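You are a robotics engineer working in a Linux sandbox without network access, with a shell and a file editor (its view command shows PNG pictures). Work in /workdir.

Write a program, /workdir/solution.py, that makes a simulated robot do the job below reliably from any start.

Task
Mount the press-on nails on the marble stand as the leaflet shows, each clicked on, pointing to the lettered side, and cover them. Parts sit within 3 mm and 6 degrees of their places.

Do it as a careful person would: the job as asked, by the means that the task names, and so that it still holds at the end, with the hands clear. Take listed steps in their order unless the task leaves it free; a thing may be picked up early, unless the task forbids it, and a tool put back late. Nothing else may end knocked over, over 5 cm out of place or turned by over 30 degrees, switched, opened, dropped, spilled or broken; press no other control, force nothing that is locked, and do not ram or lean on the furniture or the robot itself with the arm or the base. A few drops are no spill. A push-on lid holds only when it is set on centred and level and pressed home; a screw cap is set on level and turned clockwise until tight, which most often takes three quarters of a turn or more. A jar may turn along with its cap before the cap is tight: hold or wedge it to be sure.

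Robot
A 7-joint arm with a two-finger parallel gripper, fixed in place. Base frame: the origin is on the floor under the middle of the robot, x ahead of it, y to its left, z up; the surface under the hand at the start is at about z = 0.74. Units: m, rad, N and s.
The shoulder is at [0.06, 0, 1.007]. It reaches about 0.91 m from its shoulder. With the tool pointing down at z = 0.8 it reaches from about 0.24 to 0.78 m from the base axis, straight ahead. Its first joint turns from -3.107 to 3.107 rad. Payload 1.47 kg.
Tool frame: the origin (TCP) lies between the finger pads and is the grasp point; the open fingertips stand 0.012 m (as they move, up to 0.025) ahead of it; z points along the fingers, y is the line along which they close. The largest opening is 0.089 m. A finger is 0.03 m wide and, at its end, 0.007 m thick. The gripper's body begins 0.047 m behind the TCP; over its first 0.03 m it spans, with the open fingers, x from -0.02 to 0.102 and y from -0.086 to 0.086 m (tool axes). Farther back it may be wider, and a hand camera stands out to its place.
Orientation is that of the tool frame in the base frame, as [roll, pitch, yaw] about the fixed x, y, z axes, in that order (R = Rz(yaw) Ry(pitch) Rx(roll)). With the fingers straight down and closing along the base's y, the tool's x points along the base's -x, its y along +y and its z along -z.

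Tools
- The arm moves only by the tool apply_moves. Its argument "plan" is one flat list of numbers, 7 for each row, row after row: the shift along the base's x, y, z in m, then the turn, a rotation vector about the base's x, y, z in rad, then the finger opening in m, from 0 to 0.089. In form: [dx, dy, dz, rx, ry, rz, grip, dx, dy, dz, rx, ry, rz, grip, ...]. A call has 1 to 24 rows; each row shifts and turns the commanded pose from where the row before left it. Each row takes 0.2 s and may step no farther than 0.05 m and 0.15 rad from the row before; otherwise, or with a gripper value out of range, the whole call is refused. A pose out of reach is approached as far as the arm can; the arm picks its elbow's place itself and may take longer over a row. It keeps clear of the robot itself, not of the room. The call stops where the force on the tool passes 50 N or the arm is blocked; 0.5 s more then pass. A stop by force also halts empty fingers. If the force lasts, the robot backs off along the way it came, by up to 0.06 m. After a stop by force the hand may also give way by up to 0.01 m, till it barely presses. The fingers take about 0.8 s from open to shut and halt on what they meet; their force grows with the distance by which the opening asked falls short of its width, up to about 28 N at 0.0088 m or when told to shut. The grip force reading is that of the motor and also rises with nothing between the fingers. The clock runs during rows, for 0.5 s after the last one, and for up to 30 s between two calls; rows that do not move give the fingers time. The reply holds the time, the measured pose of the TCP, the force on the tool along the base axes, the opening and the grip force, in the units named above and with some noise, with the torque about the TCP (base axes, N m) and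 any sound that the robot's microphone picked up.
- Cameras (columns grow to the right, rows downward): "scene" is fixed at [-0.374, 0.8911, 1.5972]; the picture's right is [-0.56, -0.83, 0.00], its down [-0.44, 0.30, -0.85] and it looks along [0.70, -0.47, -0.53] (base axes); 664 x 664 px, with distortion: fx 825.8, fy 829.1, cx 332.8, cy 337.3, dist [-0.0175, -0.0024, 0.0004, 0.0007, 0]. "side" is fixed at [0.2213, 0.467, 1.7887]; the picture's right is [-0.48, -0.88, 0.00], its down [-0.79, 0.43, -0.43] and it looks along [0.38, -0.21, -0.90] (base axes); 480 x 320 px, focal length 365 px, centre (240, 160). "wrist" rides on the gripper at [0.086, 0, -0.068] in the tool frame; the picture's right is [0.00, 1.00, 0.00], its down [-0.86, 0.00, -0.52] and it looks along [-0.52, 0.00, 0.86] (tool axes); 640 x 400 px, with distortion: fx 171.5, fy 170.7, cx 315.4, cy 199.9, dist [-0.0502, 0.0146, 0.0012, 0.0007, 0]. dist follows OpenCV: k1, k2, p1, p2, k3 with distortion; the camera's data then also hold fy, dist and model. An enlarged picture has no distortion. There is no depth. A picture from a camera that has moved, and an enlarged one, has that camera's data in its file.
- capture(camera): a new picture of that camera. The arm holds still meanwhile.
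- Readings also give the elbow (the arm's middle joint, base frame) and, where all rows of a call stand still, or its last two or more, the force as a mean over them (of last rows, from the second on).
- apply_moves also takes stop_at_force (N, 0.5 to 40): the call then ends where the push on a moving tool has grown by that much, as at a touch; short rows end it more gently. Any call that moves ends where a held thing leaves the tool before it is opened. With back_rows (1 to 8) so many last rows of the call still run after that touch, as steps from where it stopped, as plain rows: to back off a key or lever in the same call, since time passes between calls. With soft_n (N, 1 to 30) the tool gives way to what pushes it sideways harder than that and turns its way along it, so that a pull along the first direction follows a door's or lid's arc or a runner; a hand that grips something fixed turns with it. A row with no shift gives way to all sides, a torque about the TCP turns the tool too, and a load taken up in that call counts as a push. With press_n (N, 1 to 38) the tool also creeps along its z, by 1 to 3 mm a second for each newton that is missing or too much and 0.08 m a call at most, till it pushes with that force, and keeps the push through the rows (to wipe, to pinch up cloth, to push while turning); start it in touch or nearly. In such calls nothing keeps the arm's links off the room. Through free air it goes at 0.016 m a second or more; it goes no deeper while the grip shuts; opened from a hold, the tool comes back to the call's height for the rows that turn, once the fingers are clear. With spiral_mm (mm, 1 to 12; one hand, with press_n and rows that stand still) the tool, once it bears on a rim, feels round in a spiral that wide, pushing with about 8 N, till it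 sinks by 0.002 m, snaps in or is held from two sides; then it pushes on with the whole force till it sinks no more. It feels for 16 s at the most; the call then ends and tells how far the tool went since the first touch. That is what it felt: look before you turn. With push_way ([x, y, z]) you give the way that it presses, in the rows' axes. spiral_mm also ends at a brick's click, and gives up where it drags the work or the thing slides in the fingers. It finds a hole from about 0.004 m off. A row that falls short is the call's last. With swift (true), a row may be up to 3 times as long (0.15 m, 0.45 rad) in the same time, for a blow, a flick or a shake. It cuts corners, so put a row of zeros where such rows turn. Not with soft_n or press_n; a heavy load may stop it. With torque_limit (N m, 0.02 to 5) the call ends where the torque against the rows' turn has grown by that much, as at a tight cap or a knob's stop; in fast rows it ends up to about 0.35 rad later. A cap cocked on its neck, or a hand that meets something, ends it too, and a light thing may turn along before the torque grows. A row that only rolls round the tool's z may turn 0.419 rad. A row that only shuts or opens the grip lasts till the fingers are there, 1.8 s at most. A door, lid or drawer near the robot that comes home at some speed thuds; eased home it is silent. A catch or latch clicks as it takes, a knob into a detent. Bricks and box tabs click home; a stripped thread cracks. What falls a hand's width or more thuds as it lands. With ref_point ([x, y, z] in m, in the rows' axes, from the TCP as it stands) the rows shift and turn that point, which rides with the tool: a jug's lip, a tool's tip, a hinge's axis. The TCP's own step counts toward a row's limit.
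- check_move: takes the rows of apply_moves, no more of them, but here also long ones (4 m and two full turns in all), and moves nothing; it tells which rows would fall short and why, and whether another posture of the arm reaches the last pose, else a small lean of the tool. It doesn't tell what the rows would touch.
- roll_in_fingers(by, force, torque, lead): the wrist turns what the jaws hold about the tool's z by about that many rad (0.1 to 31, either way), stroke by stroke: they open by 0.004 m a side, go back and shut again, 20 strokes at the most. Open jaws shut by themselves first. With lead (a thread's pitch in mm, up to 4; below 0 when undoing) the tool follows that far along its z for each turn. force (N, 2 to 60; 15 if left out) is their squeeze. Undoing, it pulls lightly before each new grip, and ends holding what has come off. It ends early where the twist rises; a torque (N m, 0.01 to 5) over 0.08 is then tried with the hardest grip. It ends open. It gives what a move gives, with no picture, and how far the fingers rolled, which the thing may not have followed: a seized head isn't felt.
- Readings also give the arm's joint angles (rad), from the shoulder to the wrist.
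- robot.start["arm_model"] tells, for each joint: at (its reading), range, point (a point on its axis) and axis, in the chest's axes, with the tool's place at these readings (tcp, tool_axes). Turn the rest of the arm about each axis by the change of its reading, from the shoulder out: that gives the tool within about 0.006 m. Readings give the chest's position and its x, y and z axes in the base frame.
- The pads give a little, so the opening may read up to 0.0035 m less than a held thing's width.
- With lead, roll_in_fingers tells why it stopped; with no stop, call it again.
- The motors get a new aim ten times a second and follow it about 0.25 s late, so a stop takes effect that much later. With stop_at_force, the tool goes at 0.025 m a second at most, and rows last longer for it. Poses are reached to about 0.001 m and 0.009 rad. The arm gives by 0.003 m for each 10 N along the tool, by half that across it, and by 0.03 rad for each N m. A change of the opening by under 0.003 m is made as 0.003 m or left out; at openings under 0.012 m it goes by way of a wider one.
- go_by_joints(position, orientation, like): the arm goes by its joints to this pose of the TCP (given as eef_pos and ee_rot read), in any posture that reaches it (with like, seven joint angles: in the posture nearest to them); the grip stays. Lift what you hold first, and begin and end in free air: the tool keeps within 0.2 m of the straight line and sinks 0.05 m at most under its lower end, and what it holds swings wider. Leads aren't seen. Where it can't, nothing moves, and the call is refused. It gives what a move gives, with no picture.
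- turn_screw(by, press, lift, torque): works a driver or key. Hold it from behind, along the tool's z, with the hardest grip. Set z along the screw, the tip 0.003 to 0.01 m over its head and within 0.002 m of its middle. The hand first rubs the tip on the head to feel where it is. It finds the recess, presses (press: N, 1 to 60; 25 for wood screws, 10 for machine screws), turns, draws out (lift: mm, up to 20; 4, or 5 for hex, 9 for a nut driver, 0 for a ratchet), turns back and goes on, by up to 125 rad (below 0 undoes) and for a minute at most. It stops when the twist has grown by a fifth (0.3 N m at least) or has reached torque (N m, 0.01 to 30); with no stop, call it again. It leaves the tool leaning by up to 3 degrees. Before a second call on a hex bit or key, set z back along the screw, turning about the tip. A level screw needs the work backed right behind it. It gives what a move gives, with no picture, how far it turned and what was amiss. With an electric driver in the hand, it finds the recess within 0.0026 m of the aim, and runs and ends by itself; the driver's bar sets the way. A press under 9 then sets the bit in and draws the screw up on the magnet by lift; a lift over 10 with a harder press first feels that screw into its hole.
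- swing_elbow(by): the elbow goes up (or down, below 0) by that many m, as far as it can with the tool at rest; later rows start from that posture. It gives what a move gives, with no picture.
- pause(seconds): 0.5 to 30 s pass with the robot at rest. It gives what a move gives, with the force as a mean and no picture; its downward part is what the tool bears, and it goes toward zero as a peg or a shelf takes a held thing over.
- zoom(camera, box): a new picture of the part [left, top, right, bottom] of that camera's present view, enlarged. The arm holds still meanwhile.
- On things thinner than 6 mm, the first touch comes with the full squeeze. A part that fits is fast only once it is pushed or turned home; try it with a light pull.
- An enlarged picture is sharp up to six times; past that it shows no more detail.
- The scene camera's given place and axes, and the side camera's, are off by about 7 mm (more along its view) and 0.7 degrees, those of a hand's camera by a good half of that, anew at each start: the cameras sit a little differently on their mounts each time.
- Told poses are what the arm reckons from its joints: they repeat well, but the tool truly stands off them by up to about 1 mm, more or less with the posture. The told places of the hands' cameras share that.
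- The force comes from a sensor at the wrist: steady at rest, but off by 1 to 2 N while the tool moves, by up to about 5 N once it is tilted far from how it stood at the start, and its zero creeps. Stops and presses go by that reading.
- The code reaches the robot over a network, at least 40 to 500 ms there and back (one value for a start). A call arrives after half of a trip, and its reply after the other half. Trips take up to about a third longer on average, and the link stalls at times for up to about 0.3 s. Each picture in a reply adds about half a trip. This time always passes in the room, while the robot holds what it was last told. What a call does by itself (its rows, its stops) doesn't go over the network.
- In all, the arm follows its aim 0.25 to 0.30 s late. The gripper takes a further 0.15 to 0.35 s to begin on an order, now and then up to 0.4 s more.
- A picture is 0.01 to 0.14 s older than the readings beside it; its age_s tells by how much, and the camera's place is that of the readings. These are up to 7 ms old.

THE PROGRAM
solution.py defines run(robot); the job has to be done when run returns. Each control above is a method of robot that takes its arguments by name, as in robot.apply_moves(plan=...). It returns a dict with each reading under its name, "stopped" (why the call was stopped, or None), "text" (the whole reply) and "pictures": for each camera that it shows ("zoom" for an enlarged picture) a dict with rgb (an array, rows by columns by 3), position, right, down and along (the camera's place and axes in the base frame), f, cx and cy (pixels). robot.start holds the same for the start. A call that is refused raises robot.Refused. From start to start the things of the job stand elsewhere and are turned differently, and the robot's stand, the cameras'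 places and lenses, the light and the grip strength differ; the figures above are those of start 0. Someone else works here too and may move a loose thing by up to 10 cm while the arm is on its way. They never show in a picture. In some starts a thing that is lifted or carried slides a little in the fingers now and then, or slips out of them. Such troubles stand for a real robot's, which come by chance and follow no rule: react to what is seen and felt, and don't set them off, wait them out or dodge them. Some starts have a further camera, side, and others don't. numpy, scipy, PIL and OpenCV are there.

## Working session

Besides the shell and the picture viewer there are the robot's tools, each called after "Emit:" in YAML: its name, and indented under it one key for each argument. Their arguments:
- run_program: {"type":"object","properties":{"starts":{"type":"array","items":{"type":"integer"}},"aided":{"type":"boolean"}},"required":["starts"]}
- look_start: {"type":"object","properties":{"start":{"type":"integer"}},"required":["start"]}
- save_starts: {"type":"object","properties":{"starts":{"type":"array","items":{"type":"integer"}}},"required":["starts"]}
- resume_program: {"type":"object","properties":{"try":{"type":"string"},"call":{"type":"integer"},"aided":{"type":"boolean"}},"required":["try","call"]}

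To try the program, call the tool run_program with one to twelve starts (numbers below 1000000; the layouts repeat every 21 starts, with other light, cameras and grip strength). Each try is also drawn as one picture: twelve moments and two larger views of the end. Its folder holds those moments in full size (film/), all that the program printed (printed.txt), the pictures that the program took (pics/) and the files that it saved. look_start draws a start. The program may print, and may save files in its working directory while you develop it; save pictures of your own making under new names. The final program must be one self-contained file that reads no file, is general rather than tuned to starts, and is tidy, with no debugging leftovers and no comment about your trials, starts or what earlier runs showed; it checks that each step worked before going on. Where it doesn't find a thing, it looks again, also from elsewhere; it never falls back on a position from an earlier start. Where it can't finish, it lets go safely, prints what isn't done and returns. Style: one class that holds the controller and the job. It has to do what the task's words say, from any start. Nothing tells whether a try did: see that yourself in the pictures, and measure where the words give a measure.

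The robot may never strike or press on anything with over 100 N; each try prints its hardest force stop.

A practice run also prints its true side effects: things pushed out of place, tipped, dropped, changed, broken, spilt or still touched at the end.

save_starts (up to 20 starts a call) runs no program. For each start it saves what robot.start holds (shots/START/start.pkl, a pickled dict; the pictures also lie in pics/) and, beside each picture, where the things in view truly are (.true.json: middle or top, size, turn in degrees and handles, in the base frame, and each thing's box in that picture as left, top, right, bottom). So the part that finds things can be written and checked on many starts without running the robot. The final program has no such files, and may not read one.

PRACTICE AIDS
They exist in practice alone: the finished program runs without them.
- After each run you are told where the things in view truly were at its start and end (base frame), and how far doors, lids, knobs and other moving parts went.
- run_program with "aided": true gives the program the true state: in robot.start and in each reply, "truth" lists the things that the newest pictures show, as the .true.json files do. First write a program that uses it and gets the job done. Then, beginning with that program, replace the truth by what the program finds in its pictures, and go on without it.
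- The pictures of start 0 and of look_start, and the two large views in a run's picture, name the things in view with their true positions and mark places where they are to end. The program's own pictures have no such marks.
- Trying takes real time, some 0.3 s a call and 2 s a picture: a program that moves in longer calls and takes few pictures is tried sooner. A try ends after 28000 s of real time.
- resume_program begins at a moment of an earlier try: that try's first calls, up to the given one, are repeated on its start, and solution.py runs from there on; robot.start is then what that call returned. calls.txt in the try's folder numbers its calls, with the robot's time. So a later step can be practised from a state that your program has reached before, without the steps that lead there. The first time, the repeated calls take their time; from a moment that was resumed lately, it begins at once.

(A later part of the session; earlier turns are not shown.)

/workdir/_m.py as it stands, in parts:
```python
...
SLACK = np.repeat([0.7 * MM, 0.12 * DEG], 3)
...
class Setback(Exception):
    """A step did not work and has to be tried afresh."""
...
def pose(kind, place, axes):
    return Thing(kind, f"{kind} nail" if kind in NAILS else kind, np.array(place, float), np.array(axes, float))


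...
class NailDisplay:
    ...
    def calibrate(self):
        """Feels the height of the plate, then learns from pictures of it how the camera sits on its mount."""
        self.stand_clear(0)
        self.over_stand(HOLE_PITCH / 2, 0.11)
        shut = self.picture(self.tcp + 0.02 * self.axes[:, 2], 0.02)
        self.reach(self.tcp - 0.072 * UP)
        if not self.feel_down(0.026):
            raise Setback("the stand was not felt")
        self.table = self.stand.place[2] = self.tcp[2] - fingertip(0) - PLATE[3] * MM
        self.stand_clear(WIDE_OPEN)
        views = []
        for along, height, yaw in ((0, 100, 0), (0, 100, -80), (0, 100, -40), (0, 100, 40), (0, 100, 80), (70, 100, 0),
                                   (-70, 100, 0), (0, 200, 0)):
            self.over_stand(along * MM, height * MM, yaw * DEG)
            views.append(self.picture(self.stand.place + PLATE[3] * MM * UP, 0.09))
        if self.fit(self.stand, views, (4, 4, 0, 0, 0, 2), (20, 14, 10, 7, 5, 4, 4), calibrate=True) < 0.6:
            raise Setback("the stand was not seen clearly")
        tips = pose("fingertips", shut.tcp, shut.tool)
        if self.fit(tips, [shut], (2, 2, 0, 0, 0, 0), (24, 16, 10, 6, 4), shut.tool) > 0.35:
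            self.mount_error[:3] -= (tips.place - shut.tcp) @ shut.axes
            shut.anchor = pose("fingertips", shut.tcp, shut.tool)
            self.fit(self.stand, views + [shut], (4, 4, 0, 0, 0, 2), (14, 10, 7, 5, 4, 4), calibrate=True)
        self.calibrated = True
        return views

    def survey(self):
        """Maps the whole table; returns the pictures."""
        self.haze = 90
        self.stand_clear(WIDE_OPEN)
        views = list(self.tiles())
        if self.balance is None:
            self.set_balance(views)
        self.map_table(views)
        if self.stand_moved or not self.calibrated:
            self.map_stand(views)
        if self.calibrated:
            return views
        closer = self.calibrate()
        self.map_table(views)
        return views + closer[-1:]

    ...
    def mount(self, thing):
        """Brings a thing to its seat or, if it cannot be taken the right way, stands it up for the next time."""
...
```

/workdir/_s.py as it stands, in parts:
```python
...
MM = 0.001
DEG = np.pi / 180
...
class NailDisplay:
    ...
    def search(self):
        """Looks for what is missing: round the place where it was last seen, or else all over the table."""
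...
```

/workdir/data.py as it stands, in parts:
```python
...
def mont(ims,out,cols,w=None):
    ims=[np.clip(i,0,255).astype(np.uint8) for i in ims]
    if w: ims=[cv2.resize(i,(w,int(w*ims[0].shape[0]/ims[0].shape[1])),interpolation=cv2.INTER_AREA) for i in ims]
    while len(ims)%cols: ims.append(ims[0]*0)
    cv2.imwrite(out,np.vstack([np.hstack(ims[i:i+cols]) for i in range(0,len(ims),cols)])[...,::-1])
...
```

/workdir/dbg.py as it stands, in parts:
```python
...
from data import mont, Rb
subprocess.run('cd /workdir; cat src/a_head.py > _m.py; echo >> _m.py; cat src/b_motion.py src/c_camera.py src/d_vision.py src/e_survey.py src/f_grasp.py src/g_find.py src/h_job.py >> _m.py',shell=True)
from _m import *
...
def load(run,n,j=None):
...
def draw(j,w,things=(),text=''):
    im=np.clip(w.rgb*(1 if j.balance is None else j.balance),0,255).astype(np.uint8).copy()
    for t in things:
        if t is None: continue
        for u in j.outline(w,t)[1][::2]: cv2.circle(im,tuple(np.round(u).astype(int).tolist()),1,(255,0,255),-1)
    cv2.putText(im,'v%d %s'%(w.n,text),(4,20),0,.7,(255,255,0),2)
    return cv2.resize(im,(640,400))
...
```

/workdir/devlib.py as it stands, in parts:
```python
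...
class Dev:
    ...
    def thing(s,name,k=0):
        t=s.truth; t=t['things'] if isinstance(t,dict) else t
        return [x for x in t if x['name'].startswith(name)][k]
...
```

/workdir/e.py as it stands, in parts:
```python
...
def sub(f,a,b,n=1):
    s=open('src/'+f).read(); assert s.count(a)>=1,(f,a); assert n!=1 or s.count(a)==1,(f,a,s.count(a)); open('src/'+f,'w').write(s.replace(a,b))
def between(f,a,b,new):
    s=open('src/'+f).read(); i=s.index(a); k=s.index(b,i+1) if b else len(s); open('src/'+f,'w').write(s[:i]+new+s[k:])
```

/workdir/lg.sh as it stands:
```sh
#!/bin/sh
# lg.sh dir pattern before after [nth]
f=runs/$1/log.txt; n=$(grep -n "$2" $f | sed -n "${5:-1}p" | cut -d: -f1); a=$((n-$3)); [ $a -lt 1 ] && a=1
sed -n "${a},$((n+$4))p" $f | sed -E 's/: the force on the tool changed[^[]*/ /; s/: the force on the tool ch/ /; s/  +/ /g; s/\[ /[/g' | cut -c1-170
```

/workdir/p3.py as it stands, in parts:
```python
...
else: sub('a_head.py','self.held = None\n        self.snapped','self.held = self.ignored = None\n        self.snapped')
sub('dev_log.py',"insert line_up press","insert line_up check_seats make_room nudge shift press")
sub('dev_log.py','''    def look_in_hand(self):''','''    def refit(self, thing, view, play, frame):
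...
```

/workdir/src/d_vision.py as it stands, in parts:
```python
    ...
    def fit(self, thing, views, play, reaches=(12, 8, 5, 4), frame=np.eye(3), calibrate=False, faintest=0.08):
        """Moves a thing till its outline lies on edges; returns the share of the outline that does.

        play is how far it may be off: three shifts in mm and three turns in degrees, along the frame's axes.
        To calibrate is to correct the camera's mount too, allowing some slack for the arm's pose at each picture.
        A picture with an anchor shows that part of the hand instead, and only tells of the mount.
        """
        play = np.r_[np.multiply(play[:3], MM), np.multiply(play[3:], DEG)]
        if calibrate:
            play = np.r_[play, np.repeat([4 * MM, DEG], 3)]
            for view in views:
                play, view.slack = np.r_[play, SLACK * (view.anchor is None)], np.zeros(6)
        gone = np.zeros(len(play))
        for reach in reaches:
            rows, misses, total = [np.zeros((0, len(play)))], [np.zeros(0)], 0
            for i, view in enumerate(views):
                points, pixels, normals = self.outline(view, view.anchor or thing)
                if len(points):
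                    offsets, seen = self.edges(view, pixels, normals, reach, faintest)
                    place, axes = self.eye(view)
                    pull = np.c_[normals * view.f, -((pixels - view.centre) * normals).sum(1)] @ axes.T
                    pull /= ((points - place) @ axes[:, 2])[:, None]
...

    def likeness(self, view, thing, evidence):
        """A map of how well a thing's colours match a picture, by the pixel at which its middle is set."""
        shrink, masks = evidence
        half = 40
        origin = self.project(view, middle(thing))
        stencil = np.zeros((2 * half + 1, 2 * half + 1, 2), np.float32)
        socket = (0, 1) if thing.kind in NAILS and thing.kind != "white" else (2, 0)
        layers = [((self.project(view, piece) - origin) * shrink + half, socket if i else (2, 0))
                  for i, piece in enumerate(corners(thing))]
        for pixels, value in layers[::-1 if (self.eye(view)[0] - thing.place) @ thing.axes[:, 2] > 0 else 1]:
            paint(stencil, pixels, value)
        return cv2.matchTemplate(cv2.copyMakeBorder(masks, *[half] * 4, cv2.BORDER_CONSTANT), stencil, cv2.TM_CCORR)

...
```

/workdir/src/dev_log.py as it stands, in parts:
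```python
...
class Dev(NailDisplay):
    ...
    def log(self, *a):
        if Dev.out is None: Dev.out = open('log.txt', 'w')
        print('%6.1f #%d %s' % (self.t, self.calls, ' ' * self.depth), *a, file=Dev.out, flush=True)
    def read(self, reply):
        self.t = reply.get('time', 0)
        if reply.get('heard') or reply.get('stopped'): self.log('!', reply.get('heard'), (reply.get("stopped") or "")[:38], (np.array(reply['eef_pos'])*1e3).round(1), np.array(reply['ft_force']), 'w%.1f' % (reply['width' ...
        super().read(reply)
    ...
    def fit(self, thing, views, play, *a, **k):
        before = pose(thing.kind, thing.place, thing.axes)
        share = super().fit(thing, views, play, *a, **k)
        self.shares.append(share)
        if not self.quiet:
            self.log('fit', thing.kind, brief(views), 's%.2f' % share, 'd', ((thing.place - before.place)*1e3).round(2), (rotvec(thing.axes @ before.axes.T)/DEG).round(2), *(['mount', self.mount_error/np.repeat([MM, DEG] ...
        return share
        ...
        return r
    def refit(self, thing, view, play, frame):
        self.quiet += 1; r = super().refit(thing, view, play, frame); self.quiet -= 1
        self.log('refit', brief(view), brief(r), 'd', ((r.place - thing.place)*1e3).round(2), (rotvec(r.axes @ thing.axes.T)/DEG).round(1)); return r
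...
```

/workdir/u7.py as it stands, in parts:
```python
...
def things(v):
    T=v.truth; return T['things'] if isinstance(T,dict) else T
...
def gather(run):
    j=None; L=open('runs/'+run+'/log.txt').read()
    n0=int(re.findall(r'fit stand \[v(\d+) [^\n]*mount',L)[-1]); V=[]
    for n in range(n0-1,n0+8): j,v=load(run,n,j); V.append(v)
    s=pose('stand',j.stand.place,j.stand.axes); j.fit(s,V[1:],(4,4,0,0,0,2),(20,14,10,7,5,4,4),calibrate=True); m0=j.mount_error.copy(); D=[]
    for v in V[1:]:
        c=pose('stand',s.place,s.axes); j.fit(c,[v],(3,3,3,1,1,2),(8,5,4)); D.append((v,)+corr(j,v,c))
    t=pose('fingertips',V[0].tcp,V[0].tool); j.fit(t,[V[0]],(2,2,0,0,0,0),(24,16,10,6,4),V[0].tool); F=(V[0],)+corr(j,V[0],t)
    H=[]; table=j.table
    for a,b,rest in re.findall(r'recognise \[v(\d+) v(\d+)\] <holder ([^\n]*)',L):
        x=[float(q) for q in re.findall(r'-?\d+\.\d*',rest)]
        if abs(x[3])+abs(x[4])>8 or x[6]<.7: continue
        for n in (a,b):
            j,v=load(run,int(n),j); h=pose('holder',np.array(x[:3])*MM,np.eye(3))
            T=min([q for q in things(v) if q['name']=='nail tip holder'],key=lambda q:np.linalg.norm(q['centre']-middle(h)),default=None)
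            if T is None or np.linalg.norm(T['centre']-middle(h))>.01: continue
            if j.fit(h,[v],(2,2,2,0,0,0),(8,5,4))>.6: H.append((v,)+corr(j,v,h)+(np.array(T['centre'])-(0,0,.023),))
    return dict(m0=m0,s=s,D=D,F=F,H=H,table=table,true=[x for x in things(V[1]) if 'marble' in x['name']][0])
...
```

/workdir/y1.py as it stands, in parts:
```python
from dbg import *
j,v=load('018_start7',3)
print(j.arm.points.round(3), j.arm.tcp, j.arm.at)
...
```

```bash
cd /workdir && ./lg.sh 019_start7 CHAOS 0 26; ./lg.sh 019_start9 CHAOS 0 16;  ./lg.sh 019_start0 CHAOS 0 2
```

```text
 240.0 #182 CHAOS drop holder share 0.35 <holder [531.2 321.6 801.9] rpy[-0.2 -0.1 -101.6] s0.78>
 242.4 #184 SETBACK the holder was dropped on purpose
 242.4 #184 let_go
 242.4 #184 search
 248.7 #190 inspect [holder] [492.4 296.8 764. ]
 256.0 #197 recognise [v43 v44] <holder [509.5 302.4 749.9] rpy[92.3 -25. -59.7] s0.87> d [-1.11 -3.14 -3.24] 
 256.0 #197 note <holder [509.5 302.4 749.9] rpy[92.3 -25. -59.7] s0.87> [v43 v44]
 256.0 #197 fit holder [v43 v44] s0.87 d [0.01 -0.02 0. ] [-0. 0. -0.03]
 256.0 #197 -> True cpu 0.0
 256.0 #197 mount <holder [509.5 302.3 752.3] rpy[92.3 -25. -59.7] s0.87>
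 256.0 #197 plan <holder [509.5 302.3 752.3] rpy[92.3 -25. -59.7] s0.87>
 256.0 #197 -> grasp(w17.7 o29.7 tcp[472.5 279.8 769.9] lean-54 put38 c1.9) cpu 0.8
 256.0 #197 shift <holder [509.5 302.3 752.3] rpy[92.3 -25. -59.7] s0.87> grasp(w17.7 o29.7 tcp[472.5 279.8 769.9] lean-54 put38 c1.9)
 256.0 #197 pick <holder [509.5 302.3 752.3] rpy[92.3 -25. -59.7] s0.87> grasp(w17.7 o29.7 tcp[472.5 279.8 769.9] lean-54 put38 c1.9)
 267.7 #205 recognise [v45] <holder [498.7 312.6 749.9] rpy[92.3 -25. -59.5] s0.54> d [-10.74 10.22 0. ] dyaw 0.2
 267.7 #205 refit v45 <holder [505.3 302.5 749.9] rpy[92.3 -25. -59.2] s0.27> d [-4.21 0.13 0. ] [0. 0. 0.4]
 267.7 #205 SETBACK the holder is no longer where it was
 267.7 #205 SETBACK the holder is no longer where it was
 267.7 #205 SETBACK the holder is no longer where it was
 267.7 #205 let_go
 267.7 #205 search
 278.5 #213 inspect [holder] [487.5 305. 764. ]
 284.5 #219 recognise [v47 v48] <holder [498.8 305.6 751.2] rpy[93. -10.3 -59.1] s0.81> d [-4.42 -4.98 -3.51] 
 284.5 #219 note <holder [498.8 305.6 751.2] rpy[93. -10.3 -59.1] s0.81> [v47 v48]
 284.5 #219 fit holder [v47 v48] s0.79 d [0.02 0.02 0. ] [0. 0. -0.]
 284.5 #219 -> True cpu 0.0
 284.5 #219 mount <holder [789.1 402.2 742. ] rpy[0. 0. -2.8] s0.85>
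 290.5 #241 CHAOS drop holder share 0.53 <holder [562.9 -20.8 834.8] rpy[0.1 -0.2 -75.2] s0.78>
 292.7 #243 SETBACK the holder was dropped on purpose
 292.7 #243 let_go
 292.7 #243 search
 298.4 #249 inspect [holder] [586.3 -21.7 762.1]
 305.0 #256 recognise [v48 v49] <holder [595.2 -30.1 767.8] rpy[112.2 -28.9 -156.6] s0.33> d [-0.55 8.95 -10.82] 
 311.2 #262 recognise [v50 v51] <holder [572.2 -24.4 779.2] rpy[111.5 -5.7 100.4] s0.21> d [12.31 3.51 -2.92] 
 322.5 #270 recognise [v52 v53] <holder [598.4 -18.2 760.8] rpy[69.4 7.9 -81.9] s0.28> d [-5.69 -6.8 -20.02] 
 322.5 #270 search
 322.5 #270 survey
 352.0 #301 fit board [v54 v55 v56 ..] s0.71 d [0.17 0.17 0. ] [0. 0. 0.62]
 352.0 #301 fit board [v54 v55 v56 ..] s0.66 d [0.2 -2.35 0. ] [0. 0. 2.04]
 352.0 #301 fit leaflet [v54 v55 v56 ..] s0.70 d [-1.26 2.78 0. ] [0. 0. -0.24]
 352.0 #301 inspect [holder] [592.7 -20.2 762.1]
 362.2 #309 recognise [v61 v62] <holder [593.2 -17.2 760.3] rpy[113.2 19.9 -10.2] s0.29> d [5.02 -12.31 -16.85] 
 369.5 #315 recognise [v63 v64] <holder [598.6 -17. 757.4] rpy[68.6 -53.5 -47.7] s0.29> d [-2.11 -6.67 -12.57] 
 378.7 #322 recognise [v65 v66] <holder [600.2 -25.9 765. ] rpy[86.9 6.7 -110.2] s0.28> d [-4.21 6.57 -12.46] 
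 259.3 #177 CHAOS drop holder share 0.64 <holder [525.5 207.4 835.8] rpy[-0.2 0.2 -87. ] s0.72>
 261.9 #179 SETBACK the holder was dropped on purpose
 261.9 #179 let_go
```

```bash
cd /workdir && ./lg.sh 019_start7 "789.1 402.2 742" 0 22 2; python3 dbg.py 019_start9 47 48 50 52 019_start7 49 50; ./lg.sh 019_start0 CHAOS 0 8 | tail -6
```

```text
 284.5 #219 plan <holder [789.1 402.2 742. ] rpy[0. 0. -2.8] s0.85>
 284.5 #219 -> grasp(w17.7 o29.7 tcp[779.6 401. 792.1] lean-34 put-34 c1.3) cpu 3.6
 284.5 #219 shift <holder [789.1 402.2 742. ] rpy[0. 0. -2.8] s0.85> grasp(w17.7 o29.7 tcp[779.6 401. 792.1] lean-34 put-34 c1.3)
 284.5 #219 pick <holder [789.1 402.2 742. ] rpy[0. 0. -2.8] s0.85> grasp(w17.7 o29.7 tcp[779.6 401. 792.1] lean-34 put-34 c1.3)
 296.4 #225 recognise [v49] <holder [779.9 412.7 741.9] rpy[0. 0. -0.7] s0.62> d [-9.23 10.53 0. ] dyaw 2.1
 296.4 #225 refit v49 <holder [788.7 405. 741.9] rpy[0. 0. -3.] s0.11> d [-0.35 2.82 0. ] [0. 0. -0.2]
 296.4 #225 SETBACK the holder is no longer where it was
 296.4 #225 SETBACK the holder is no longer where it was
 296.4 #225 SETBACK the holder is no longer where it was
 296.4 #225 let_go
 296.4 #225 search
 305.1 #231 inspect [holder] [787.7 402. 764. ]
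 311.1 #237 recognise [v51 v52] <holder [792.6 405.8 741.1] rpy[0.2 -0.3 2.2] s0.92> d [1.13 0.76 1.88] 
 311.1 #237 note <holder [792.6 405.8 741.1] rpy[0.2 -0.3 2.2] s0.92> [v51 v52]
 311.1 #237 fit holder [v51 v52] s0.89 d [0. -0. 0.] [0. 0. -0.31]
 311.1 #237 -> True cpu 0.0
 311.1 #237 mount <holder [557.9 551.3 750. ] rpy[0. 0. 0.6] s0.79>
 311.1 #237 plan <holder [557.9 551.3 750. ] rpy[0. 0. 0.6] s0.79>
 311.1 #237 -> grasp(w19.7 o31.7 tcp[558. 546.7 779. ] lean-14 put-14 c0.7) cpu 4.3
 311.1 #237 shift <holder [557.9 551.3 750. ] rpy[0. 0. 0.6] s0.79> grasp(w19.7 o31.7 tcp[558. 546.7 779. ] lean-14 put-14 c0.7)
 311.1 #237 pick <holder [557.9 551.3 750. ] rpy[0. 0. 0.6] s0.79> grasp(w19.7 o31.7 tcp[558. 546.7 779. ] lean-14 put-14 c0.7)
 326.9 #244 recognise [v53] <holder [546.1 550.3 749.9] rpy[0. 0. 0.5] s0.86> d [-11.82 -0.99 0. ] dyaw -0.1
 326.9 #244 refit v53 <holder [557.3 550.3 749.9] rpy[0. 0. 1.1] s0.22> d [-0.67 -1. 0. ] [0. 0. 0.5]
 261.9 #179 search
 261.9 #179 check_seats
 263.0 #180 ! thud [525.5 208.4 870.7] [0.3 0. 0.5] w31.6
 295.6 #209 seats best 0.17674418604651163
 301.9 #214 search
 301.9 #214 survey
```

View /workdir/m.png

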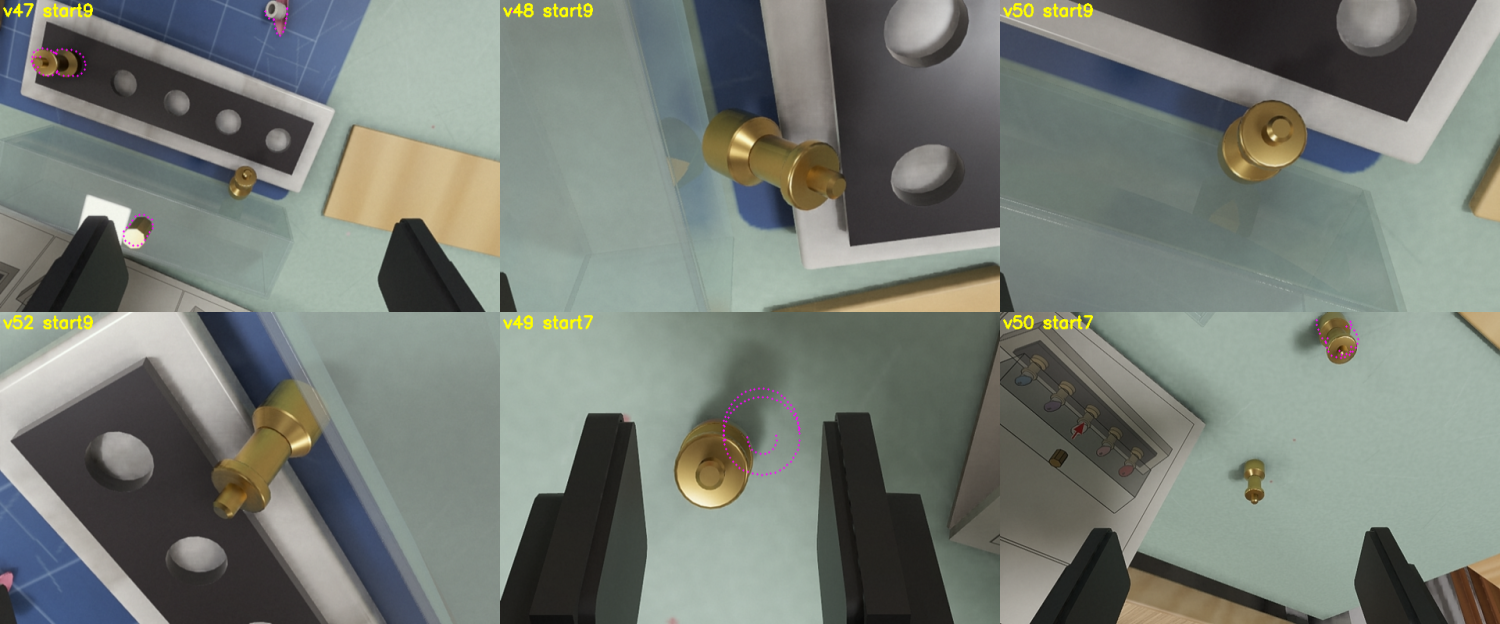

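View /workdir/runs/019_start0/film.png

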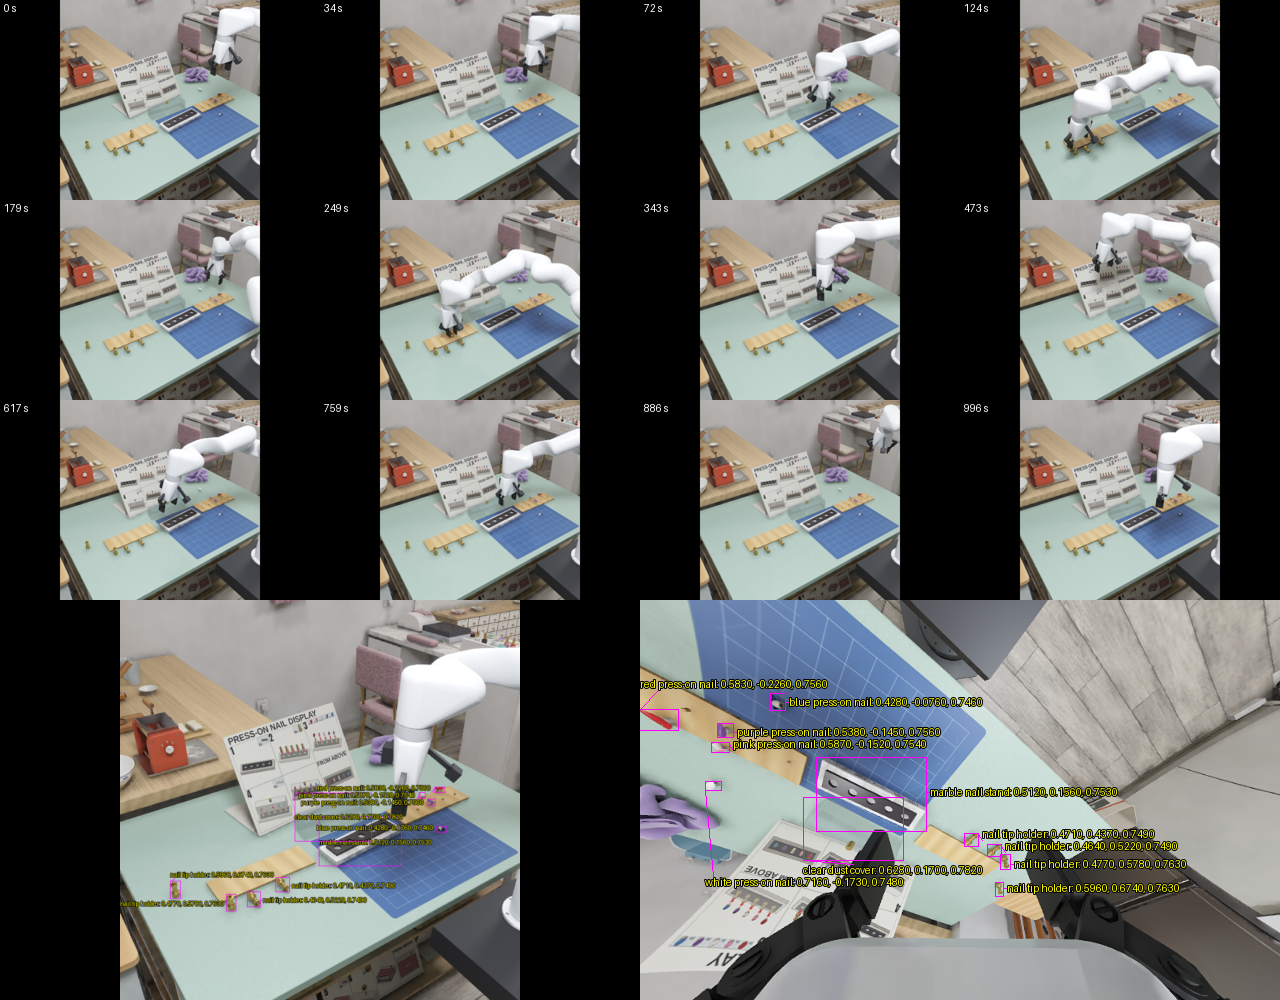

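```bash
cd /workdir && grep -h "mount \[\|fingertips\|felt" runs/019_start7/log.txt | sed -E 's/  +/ /g' | cut -c1-190; for r in runs/019_start{0,3,9,12,19}; do grep -h "mount \[\|fingertips" $r/log.txt | tail -3 | sed -E 's/  +/ /g' | cut -c1-190; done; n=$(grep -h "fingertips" runs/019_start7/log.txt | sed -E 's/.*\[v([0-9]+).*/\1/'); python3 dbg.py 019_start7 $n $((n+1)) $((n+2)) raw
```

```text
 37.3 #34 fit stand [v1 v2 v3 ..] s0.90 d [4.65 0.67 0. ] [0. 0. 0.95] mount [ 1.26 1.42 -4.1 -0.49 0.1 -0.1 ]
 105.0 #80 fit stand [v9 v10 v11 ..] s0.83 d [-1.87 -5.42 0. ] [ 0. 0. -0.13] mount [-1.71 6.57 -6.78 0.36 -0.36 0.06]
 105.0 #80 fit fingertips [v8] s0.15 d [ 0.67 -1.09 0. ] [0. 0. 0.]
 105.1 #74 fit stand [v9 v10 v11 ..] s0.94 d [-1.29 -2.54 0. ] [0. 0. 0.04] mount [-2.79 2.16 0.54 0.04 -0.02 -0.56]
 105.1 #74 fit fingertips [v8] s0.46 d [0.11 0.15 0. ] [0. 0. 0.]
 105.1 #74 fit stand [v9 v10 v11 ..] s0.92 d [-0.04 -0.19 0. ] [0. 0. 0.03] mount [-2.99 2.11 0.58 0.05 -0.02 -0.59]
 100.3 #78 fit stand [v9 v10 v11 ..] s0.96 d [0.37 0.62 0. ] [0. 0. 0.13] mount [-0.76 5.04 -2.29 0.07 0.29 0.08]
 100.3 #78 fit fingertips [v8] s0.57 d [-0.17 -0.03 0. ] [0. 0. 0.]
 100.3 #78 fit stand [v9 v10 v11 ..] s0.98 d [0.11 0.02 0. ] [0. 0. 0.04] mount [-0.77 5.28 -2.15 0.12 0.31 0.05]
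 103.4 #86 fit stand [v9 v10 v11 ..] s1.00 d [ 0.15 -0.82 0. ] [ 0. 0. -0.] mount [-2.18 1.11 3.43 -0.37 0.15 -0.4 ]
 103.4 #86 fit fingertips [v8] s0.59 d [ 0.28 1.02 -0. ] [0. 0. 0.]
 103.4 #86 fit stand [v9 v10 v11 ..] s0.98 d [-0.08 -0.64 0. ] [0. 0. 0.14] mount [-3.5 0.85 3.47 -0.4 0.31 -0.49]
 125.6 #84 fit stand [v9 v10 v11 ..] s1.00 d [-1.39 3.87 0. ] [0. 0. 0.51] mount [ 5.35 -1.2 3.77 0.4 0.89 0.02]
 125.6 #84 fit fingertips [v8] s0.64 d [-0.15 -1.01 -0. ] [0. 0. 0.]
 125.6 #84 fit stand [v9 v10 v11 ..] s0.98 d [0.11 0.67 0. ] [ 0. 0. -0.03] mount [ 6.5 -0.94 3.97 0.43 0.79 0.01]
 103.9 #84 fit stand [v9 v10 v11 ..] s0.99 d [-2.41 -1.51 0. ] [ 0. 0. -0.32] mount [ 0.25 -0.23 -1.65 0.19 -0.37 -0.35]
 103.9 #84 fit fingertips [v8] s0.59 d [1.22 1.22 0.01] [0. 0. 0.]
 103.9 #84 fit stand [v9 v10 v11 ..] s0.98 d [-0.75 -1.15 0. ] [0. 0. 0.04] mount [-1.07 -1.3 -2.05 0.19 -0.28 -0.35]
```

View /workdir/m.png

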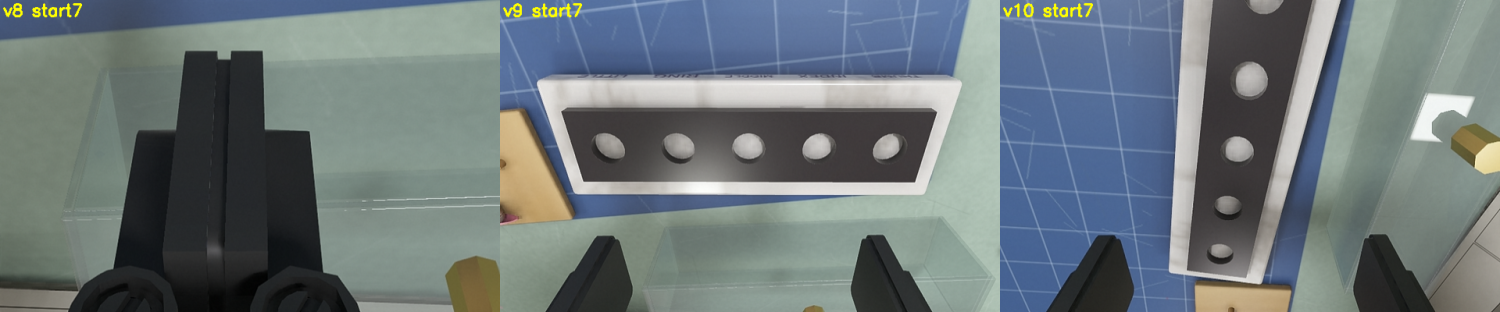

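```bash
cd /workdir && cat > y5.py <<'E'
from dbg import *
from u7 import things
for run,ns in (('018_start7',(1,3,8,9,12,16,17)),('019_start7',(1,3,8,9,12,16))):
    j=None
    for n in ns:
        j,v=load(run,n,j); print(run,n,[(x['centre'],x['yaw']) for x in things(v) if 'marble' in x['name']], j.table, j.stand and j.stand.place*1e3)
V=[]
for n in range(8,17): j,v=load('019_start7',n,j); V.append(v)
views=V[1:]
for k in range(3):
    print(j.fit(j.stand,views,(4,4,0,0,0,2),(20,14,10,7,5,4,4),calibrate=True),j.mount_error/np.repeat([MM,DEG],3),j.stand.place*1e3)
    if k==0:
        for v in views: print(v.slack/np.repeat([MM,DEG],3))
        mont([draw(j,v,[j.stand]) for v in views],'m.png',4,400)
E
python3 y5.py; grep -n "feel_down" runs/019_start7/log.txt | head -1
```

```text
018_start7 1 [([0.538, 0.142, 0.753], -96.0)] 0.74 None
018_start7 3 [([0.538, 0.142, 0.753], -96.0)] 0.74 None
018_start7 8 [([0.538, 0.142, 0.753], -96.0)] 0.74 [538.26 142.67 740.  ]
018_start7 9 [([0.45, 0.181, 0.753], -101.0)] 0.74 [538.26 142.67 740.  ]
018_start7 12 [([0.45, 0.181, 0.753], -101.0)] 0.74 [538.26 142.67 740.  ]
018_start7 16 [([0.45, 0.181, 0.753], -101.0)] 0.74 [448.02 182.41 740.  ]
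018_start7 17 [([0.45, 0.181, 0.753], -101.0)] 0.7415607876391275 [448.02 182.41 741.56]
019_start7 1 [([0.538, 0.142, 0.753], -96.0)] 0.74 None
019_start7 3 [([0.538, 0.142, 0.753], -96.0)] 0.74 None
019_start7 8 [([0.538, 0.142, 0.753], -96.0)] 0.74 [545.32 139.   740.  ]
019_start7 9 [([0.538, 0.142, 0.753], -96.0)] 0.7419607876391274 [545.32 139.   741.96]
019_start7 12 [([0.538, 0.142, 0.753], -96.0)] 0.7419607876391274 [545.32 139.   741.96]
019_start7 16 [([0.538, 0.142, 0.753], -96.0)] 0.7419607876391274 [545.32 139.   741.96]
0.8343488194973343 [-1.71  6.57 -6.78  0.36 -0.36  0.06] [543.44 133.58 741.96]
[-1.07 -0.37  0.12  0.04 -0.13 -0.04]
[-1.94 -1.59  0.47  0.19 -0.16 -0.08]
[ 2.35  2.33  0.71 -0.23  0.23  0.08]
[ 0.48  0.09 -1.27  0.01  0.02 -0.03]
[-0.14  0.59 -0.97 -0.04 -0.03  0.01]
[-0.63 -0.22  0.19  0.02 -0.09  0.01]
[ 1.52 -0.57  0.69  0.02  0.26  0.04]
[-0.66 -0.09 -0.03  0.01 -0.12  0.02]
0.8835511145272867 [-1.89  8.75 -6.46  0.45 -0.59  0.07] [544.8  132.   741.96]
0.8870533999231656 [-2.26  8.26 -6.33  0.34 -0.45  0.08] [544.72 131.56 741.96]
12:  64.8 #50     feel_down 26.0 True [  0.7   0.2 -11.8] [0.3 0.  0.1]
```

View /workdir/m.png

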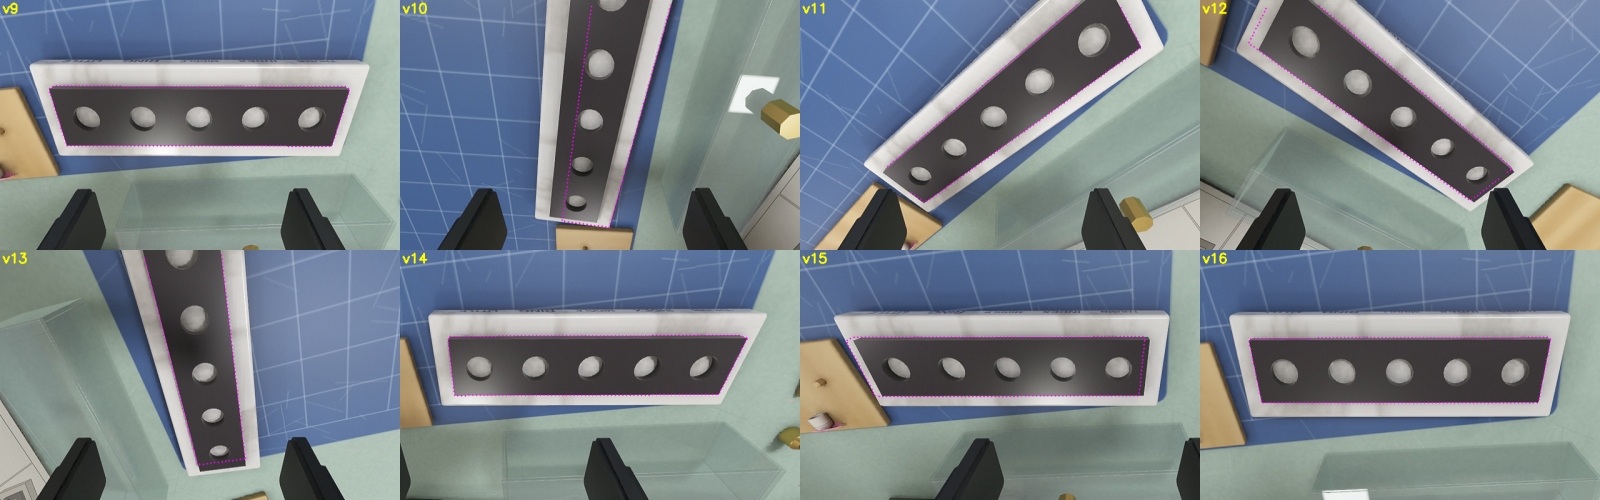

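```bash
cd /workdir && cat > y2.py <<'E'
from e import *
between('d_vision.py','        To calibrate is to correct','        for reach in reaches:','''        To calibrate is to correct the camera's mount too, while the slack given to a picture is taken up as far as
        it can be.  A picture with an anchor shows that part of the hand instead, and only tells of the mount.
        """
        play, gone = np.r_[np.multiply(play[:3], MM), np.multiply(play[3:], DEG)], np.zeros(6)
        if calibrate:
            play = np.concatenate([play, np.repeat([4 * MM, DEG], 3)] + [SLACK * view.slack.any() for view in views])
            gone = np.concatenate([gone, gone] + [view.slack / SLACK for view in views])
''')
between('d_vision.py','    def refit(','    def likeness','''    def refit(self, thing, view, play, frame, span=2):
        """The best of several fits that begin to each side of a thing's known pose, at steps of span mm."""
        starts = [way for way in product(range(-2, 3), repeat=2) if np.abs(way).sum() <= (2 if span > 2 else 0) or 0 in way]
        guesses = [pose(thing.kind, thing.place + frame[:, :2] @ start * span * MM, thing.axes) for start in starts]
        for guess in guesses:
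            guess.share = self.fit(guess, [view], play, (12, 8, 6, 5, 4), frame)
        return max(guesses, key=lambda guess: guess.share - 0.03 * np.linalg.norm(guess.place - thing.place) / span / MM)

''')
sub('d_vision.py','''starts = [way for way in product(range(-2, 3), repeat=2) if np.abs(way).sum() <= (2 if span > 2 else 0) or 0 in way]''','''starts = [way for way in product(range(-2, 3), repeat=2) if 0 in way or span > 2]''')
between('g_find.py','        if self.fit(self.stand, views, (4, 4, 0, 0, 0, 2), (20','        self.calibrated = True','''        self.fit_mount(views, shut)
''')
sub('g_find.py','''    def survey(self):''','''    def fit_mount(self, views, shut):
        """Corrects the camera's mount till pictures of the stand agree and one of the shut fingertips shows them right."""
        for view in views:
            seen = self.refit(self.stand, view, (6, 6, 6, 0, 0, 2), self.stand.axes, 6)
            view.slack[:3] = (self.stand.place - seen.place) @ view.axes
        if self.fit(self.stand, views, (8, 8, 0, 0, 0, 2), (7, 7, 5, 4, 4), calibrate=True) < 0.8:
            raise Setback("the stand was not seen clearly")
        tips = self.refit(pose("fingertips", shut.tcp, shut.tool), shut, (2, 2, 0, 0, 0, 0), shut.tool)
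        if tips.share > 0.35:
            shut.anchor = pose("fingertips", shut.tcp, shut.tool)
            shift = np.r_[(shut.tcp - tips.place) @ shut.axes, 0, 0, 0]
            self.mount_error = self.mount_error + shift
            for view in views:
                view.slack = view.slack - shift
            self.fit(self.stand, views + [shut], (4, 4, 0, 0, 0, 2), (7, 5, 4, 4), calibrate=True)

    def survey(self):''')
sub('dev_log.py','''    def refit(self, thing, view, play, frame):
        self.quiet += 1; r = super().refit(thing, view, play, frame)''','''    def refit(self, thing, view, play, frame, span=2):
        self.quiet += 1; r = super().refit(thing, view, play, frame, span)''')
E
python3 y2.py; cat > y3.py <<'E'
from dbg import *
import _m,re
from u7 import things
from multiprocessing import Pool
def one(run):
    run=run[5:]; L=open('runs/'+run+'/log.txt').read(); j=None; out=''
    m=re.findall(r'fit stand \[v(\d+) [^\n]*mount \[([^]]*)\]',L); n0=int(m[-1][0]); rng=np.random.default_rng(1)
    for k in range(3):
        V=[]
        for n in range(n0-1,n0+8): j,v=load(run,n,j); V.append(v)
        T=[x for x in things(V[1]) if 'marble' in x['name']][0]
        if k: j.mount_error=j.mount_error+rng.normal(size=6)*np.repeat([3*MM,.3*DEG],3); j.stand.place[:2]+=rng.normal(size=2)*3*MM
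        try: j.fit_mount(V[1:],V[0])
        except Setback as e: out+=' FAIL'; continue
        if k==0: m0=j.mount_error; out+='%s %s d%s slack %.1f %s'%(run,j.mount_error/np.repeat([MM,DEG],3),(j.stand.place[:2]-T['centre'][:2])*1e3,np.abs([v.slack[:3] for v in V]).max()*1e3,V[0].anchor is not None)
        else: out+=' dev %.1f'%(np.abs(j.mount_error-m0)[:3].max()*1e3)
    return out
print('\n'.join(Pool(2).map(one,sorted(glob.glob('runs/01[89]*')))))
E
time python3 y3.py | sed -E 's/  +/ /g'
```

```text
018_start12 [ 6.56 -0.72 4.13 0.48 0.76 0.04] d[-1.44 -0.49] slack 1.3 True dev 0.0 dev 0.0
018_start16 [ 1.13 -4.55 1.59 -0.34 0.11 -0.04] d[-1.1 -0.37] slack 1.1 True dev 0.0 dev 0.0
018_start17 [-4.22 -4.79 -3.13 0.02 -0.06 0.17] d[-0.37 0.26] slack 0.9 True dev 0.0 dev 0.0
018_start18 [ 3.37 1.21 5.33 -0.65 -0.18 0. ] d[-0.5 0.42] slack 0.6 True dev 0.0 dev 0.0
018_start19 [-0.84 -0.92 -2. 0.23 -0.26 -0.42] d[-0.42 -0.59] slack 0.9 True dev 0.0 dev 0.0
018_start6 [ 1.68 -2.89 5.31 0.16 0.13 0.28] d[ 0.91 -0.44] slack 0.8 True dev 0.1 dev 0.1
018_start7 [ 4.96 -0.58 -10.64 -0.08 -0.42 0.05] d[-0.58 -0.35] slack 1.0 True dev 0.0 dev 0.0
019_start0 [-2.96 2.13 0.52 0.07 -0.02 -0.58] d[-1.18 -0.39] slack 0.3 True dev 0.1 dev 0.0
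019_start12 [ 6.49 -0.93 3.96 0.43 0.79 0. ] d[-1.57 -0.38] slack 1.3 True dev 0.0 dev 0.1
019_start19 [-1.06 -1.28 -2.06 0.19 -0.28 -0.35] d[-0.63 -0.85] slack 1.1 True dev 0.0 dev 0.0
019_start3 [-0.88 4.83 -2.04 -0.11 0.37 0.05] d[-0.88 1.51] slack 0.5 True dev 0.0 dev 0.4
019_start7 [ 5.57 0.24 -10.6 0.22 -0.7 0.21] d[-0.6 -0.78] slack 1.6 True dev 0.0 dev 0.0
019_start9 [-3.47 0.85 3.47 -0.4 0.31 -0.48] d[-1.08 -0.32] slack 1.3 True dev 0.0 dev 0.0
real	0m50.468s
user	1m36.745s
sys	0m0.204s
```

```bash
cd /workdir && cat > y7.py <<'E'
import re,glob,sys
n=0;tot=0
for f in sorted(glob.glob('runs/0[12][0-9]_*/log.txt')):
    if f[5:8]<'015': continue
    L=open(f).read().split('\n'); c=0;k=0
    for i,l in enumerate(L):
        if ' pick ' in l: p=i; h=None
        if ' hold ' in l and 'p' in dir() and h is None: h=i; c+=1
        if 'slipped out' in l and 'slipped' not in L[i-1]:
            k+=1
            t0=float(L[h].split('#')[0]); t1=float(l.split('#')[0]); dc=int(l.split('#')[1].split()[0])-int(L[h].split('#')[1].split()[0])
            ctx=[x.split()[2] for x in L[h+1:i] if x.split()[2] in('insert','set_aside','line_up','press','reach','feel_down')]
            print(f[5:16],l.split('SETBACK the')[1][:11],'dt %.0f calls %d'%(t1-t0,dc),ctx[-3:],re.search(r'<\w+ (\[[^]]*\])',L[h])[1])
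    n+=k;tot+=c
print(n,tot)
E
python3 y7.py; ./lg.sh 019_start12 "CHAOS drop red" 0 8; ./lg.sh 019_start12 "cannot be reached" 7 0;  ./lg.sh 019_start12 "does not sit" 8 12
```

```text
016_start0/  holder sli dt 6 calls 3 ['set_aside'] [490.1 436.5 750.1]
016_start0/  blue nail  dt 4 calls 2 ['set_aside'] [426.7 -68.8 747.8]
016_start1/  holder sli dt 3 calls 2 ['insert'] [420.9 220.  740.2]
016_start1/  holder sli dt 2 calls 1 [] [505.7 500.8 750.3]
016_start1/  holder sli dt 2 calls 2 ['set_aside'] [499.2 374.3 750.4]
016_start1/  holder sli dt 3 calls 2 ['insert'] [419.3 300.5 740.5]
016_start1/  holder sli dt 6 calls 3 ['set_aside'] [488.3 266.5 749.1]
016_start2/  red nail s dt 3 calls 2 ['insert'] [ 419.6 -217.9  739.8]
016_start2/  pink nail  dt 6 calls 4 ['set_aside'] [394.4 -50.4 747. ]
016_start3/  red nail s dt 6 calls 4 ['insert'] [ 588.2 -222.5  749.5]
017_start10  red nail s dt 5 calls 3 ['insert'] [ 677.4 -142.7  740.3]
017_start10  cover slip dt 6 calls 4 ['insert'] [387.1 258.2 740. ]
017_start12  holder sli dt 19 calls 11 ['insert', 'line_up'] [538.6 355.6 748.7]
017_start13  blue nail  dt 5 calls 3 ['insert'] [ 389.9 -181.3  740.3]
017_start13  blue nail  dt 9 calls 5 ['set_aside'] [ 362.9 -106.6  747.1]
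017_start14  holder sli dt 6 calls 3 ['insert'] [389.2 339.7 740. ]
017_start14  red nail s dt 7 calls 5 ['insert'] [ 389.5 -260.6  740.4]
017_start17  holder sli dt 6 calls 5 ['insert'] [470.9 346.5 740.6]
017_start17  holder sli dt 7 calls 5 ['set_aside'] [733.4 456.4 739.1]
017_start17  white nail dt 2 calls 2 ['insert'] [ 645.  -290.5  739.9]
018_start12  white nail dt 5 calls 4 ['set_aside'] [ 659.6 -406.7  740.1]
018_start17  pink nail  dt 5 calls 4 ['set_aside'] [422.2 133.9 746.4]
018_start19  holder sli dt 3 calls 2 ['insert'] [540.5 257.1 747. ]
018_start19  holder sli dt 3 calls 2 ['insert'] [389.4  62.1 739.3]
018_start6/  holder sli dt 5 calls 3 ['insert'] [590.5 306.  748. ]
018_start6/  pink nail  dt 3 calls 2 ['insert'] [ 450.7 -141.2  741. ]
018_start7/  red nail s dt 5 calls 3 ['insert'] [ 638.1 -221.9  743.2]
018_start7/  white nail dt 8 calls 5 ['insert'] [ 633.1 -329.1  743.6]
018_start7/  white nail dt 5 calls 3 ['set_aside'] [ 564.4 -124.9  753.6]
019_start19  purple nai dt 5 calls 3 ['insert'] [ 539.5 -345.6  748.2]
019_start3/  holder sli dt 4 calls 2 ['set_aside'] [590.4 590.2 749. ]
31 521
1149.1 #767 CHAOS drop red share 0.95 <red [544.2 129.6 834.5] rpy[0. 0.1 -173.7] s0.80>
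1151.9 #769 SETBACK the red nail was dropped on purpose
1151.9 #769 let_go
1151.9 #769 search
1157.9 #774 inspect [red] [530.5 122.5 752.1]
1167.0 #781 recognise [v111 v112] <red [533. 127.2 762.1] rpy[-3.7 -67.7 46.5] s0.26> d [3.22 3.08 -2.28] 
1176.9 #787 recognise [v113 v114] <red [534.2 132.6 773. ] rpy[24.6 -63.6 30.9] s0.44> d [10.35 -0.08 -4.26] 
1188.7 #794 recognise [v115 v116] <red [535.6 132.5 773. ] rpy[-3.7 -64.7 65.2] s0.61> d [4.93 1.6 -0.5 ] 
1188.7 #794 note <red [535.6 132.5 773. ] rpy[-3.7 -64.7 65.2] s0.61> [v115 v116]
1784.4 #1207 confirm <pink [539.1 111.8 798.5] rpy[-0.4 -0. -175.5] s0.87 seat-1>
1784.4 #1208 recognise [v151] <pink [539.9 112.5 798.1] rpy[-0.4 -0. -177.3] s0.81> d [-0.23 0.13 -0. ] dyaw -1.8
1784.4 #1208 refit v151 <pink [539.9 112.5 798.1] rpy[-0.4 -0. -177.3] s0.82> d [-0.21 0.14 0. ] [0. 0. -1.8]
1784.4 #1208 mount <red [535.6 132.5 773.6] rpy[-3.7 -64.7 65.1] s0.61>
1784.4 #1208 plan <red [535.6 132.5 773.6] rpy[-3.7 -64.7 65.1] s0.61>
1784.4 #1208 make_room <red [535.6 132.5 773.6] rpy[-3.7 -64.7 65.1] s0.61>
1784.4 #1208 nudge <red [535.6 132.5 773.6] rpy[-3.7 -64.7 65.1] s0.61>
1784.4 #1208 SETBACK the red nail cannot be reached
1022.1 #683 bear [-0.8 -0.4 -4.4] [-1.5 -0.5 15.1 0.05 -0.01 -0.01]
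1023.4 #684 bear [-0.8 0. -4.3] [-0.6 -0.5 6.2 0.02 0.04 -0.02]
1024.6 #685 bear [0.8 0. -3.6] [-0.2 0.2 1.3 -0.01 0. -0.02]
1024.6 #685 -> False cpu 0.0
1024.6 #685 release 0.004
1028.8 #688 confirm <purple [548.1 24.1 797.2] rpy[-0. 0.3 -175.1] s0.81 seat1>
1028.8 #689 recognise [v98] <purple [535.1 9.9 798.1] rpy[-0. 0.3 165.4] s0.15> d [-11.55 -14.17 0. ] dyaw -19.5
1028.8 #689 refit v98 <purple [546.6 27.1 798.1] rpy[-0. 0.3 -176.2] s0.25> d [-0.07 3.05 0. ] [-0. 0. -1.1]
1028.8 #689 SETBACK the purple nail does not sit at its place
1028.8 #689 SETBACK the purple nail does not sit at its place
1028.8 #689 let_go
1028.8 #689 search
1035.5 #694 search
1035.5 #694 survey
1073.7 #723 REFUSED go_by_joints it found no way there; nothing [-1.03 -0.75 1.02 2.11 0.59 1.54 2.59] [-0.79 -0.72 1.12 2.03 0.61 1.54 2.6 ] [0.42 0.13 1.03] [0.37 0.26 
1078.3 #726 fit board [v100 v101 v102 ..] s0.82 d [2.09 2.99 0. ] [0. 0. 2.01]
1078.3 #726 fit board [v100 v101 v102 ..] s0.69 d [-0.34 -0.52 0. ] [0. 0. 1.89]
1078.3 #726 fit leaflet [v100 v101 v102 ..] s0.87 d [-1.51 -5.53 0. ] [0. 0. 0.88]
1078.3 #726 inspect [purple] [338.9 -33.4 752.1]
1093.0 #734 recognise [v107 v108] <purple [342.8 -22.2 756.1] rpy[-162.1 -1.5 99.6] s0.89> d [-1.26 8.84 2.6 ] 
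1093.0 #734 note <purple [342.8 -22.2 756.1] rpy[-162.1 -1.5 99.6] s0.89> [v107 v108]
```

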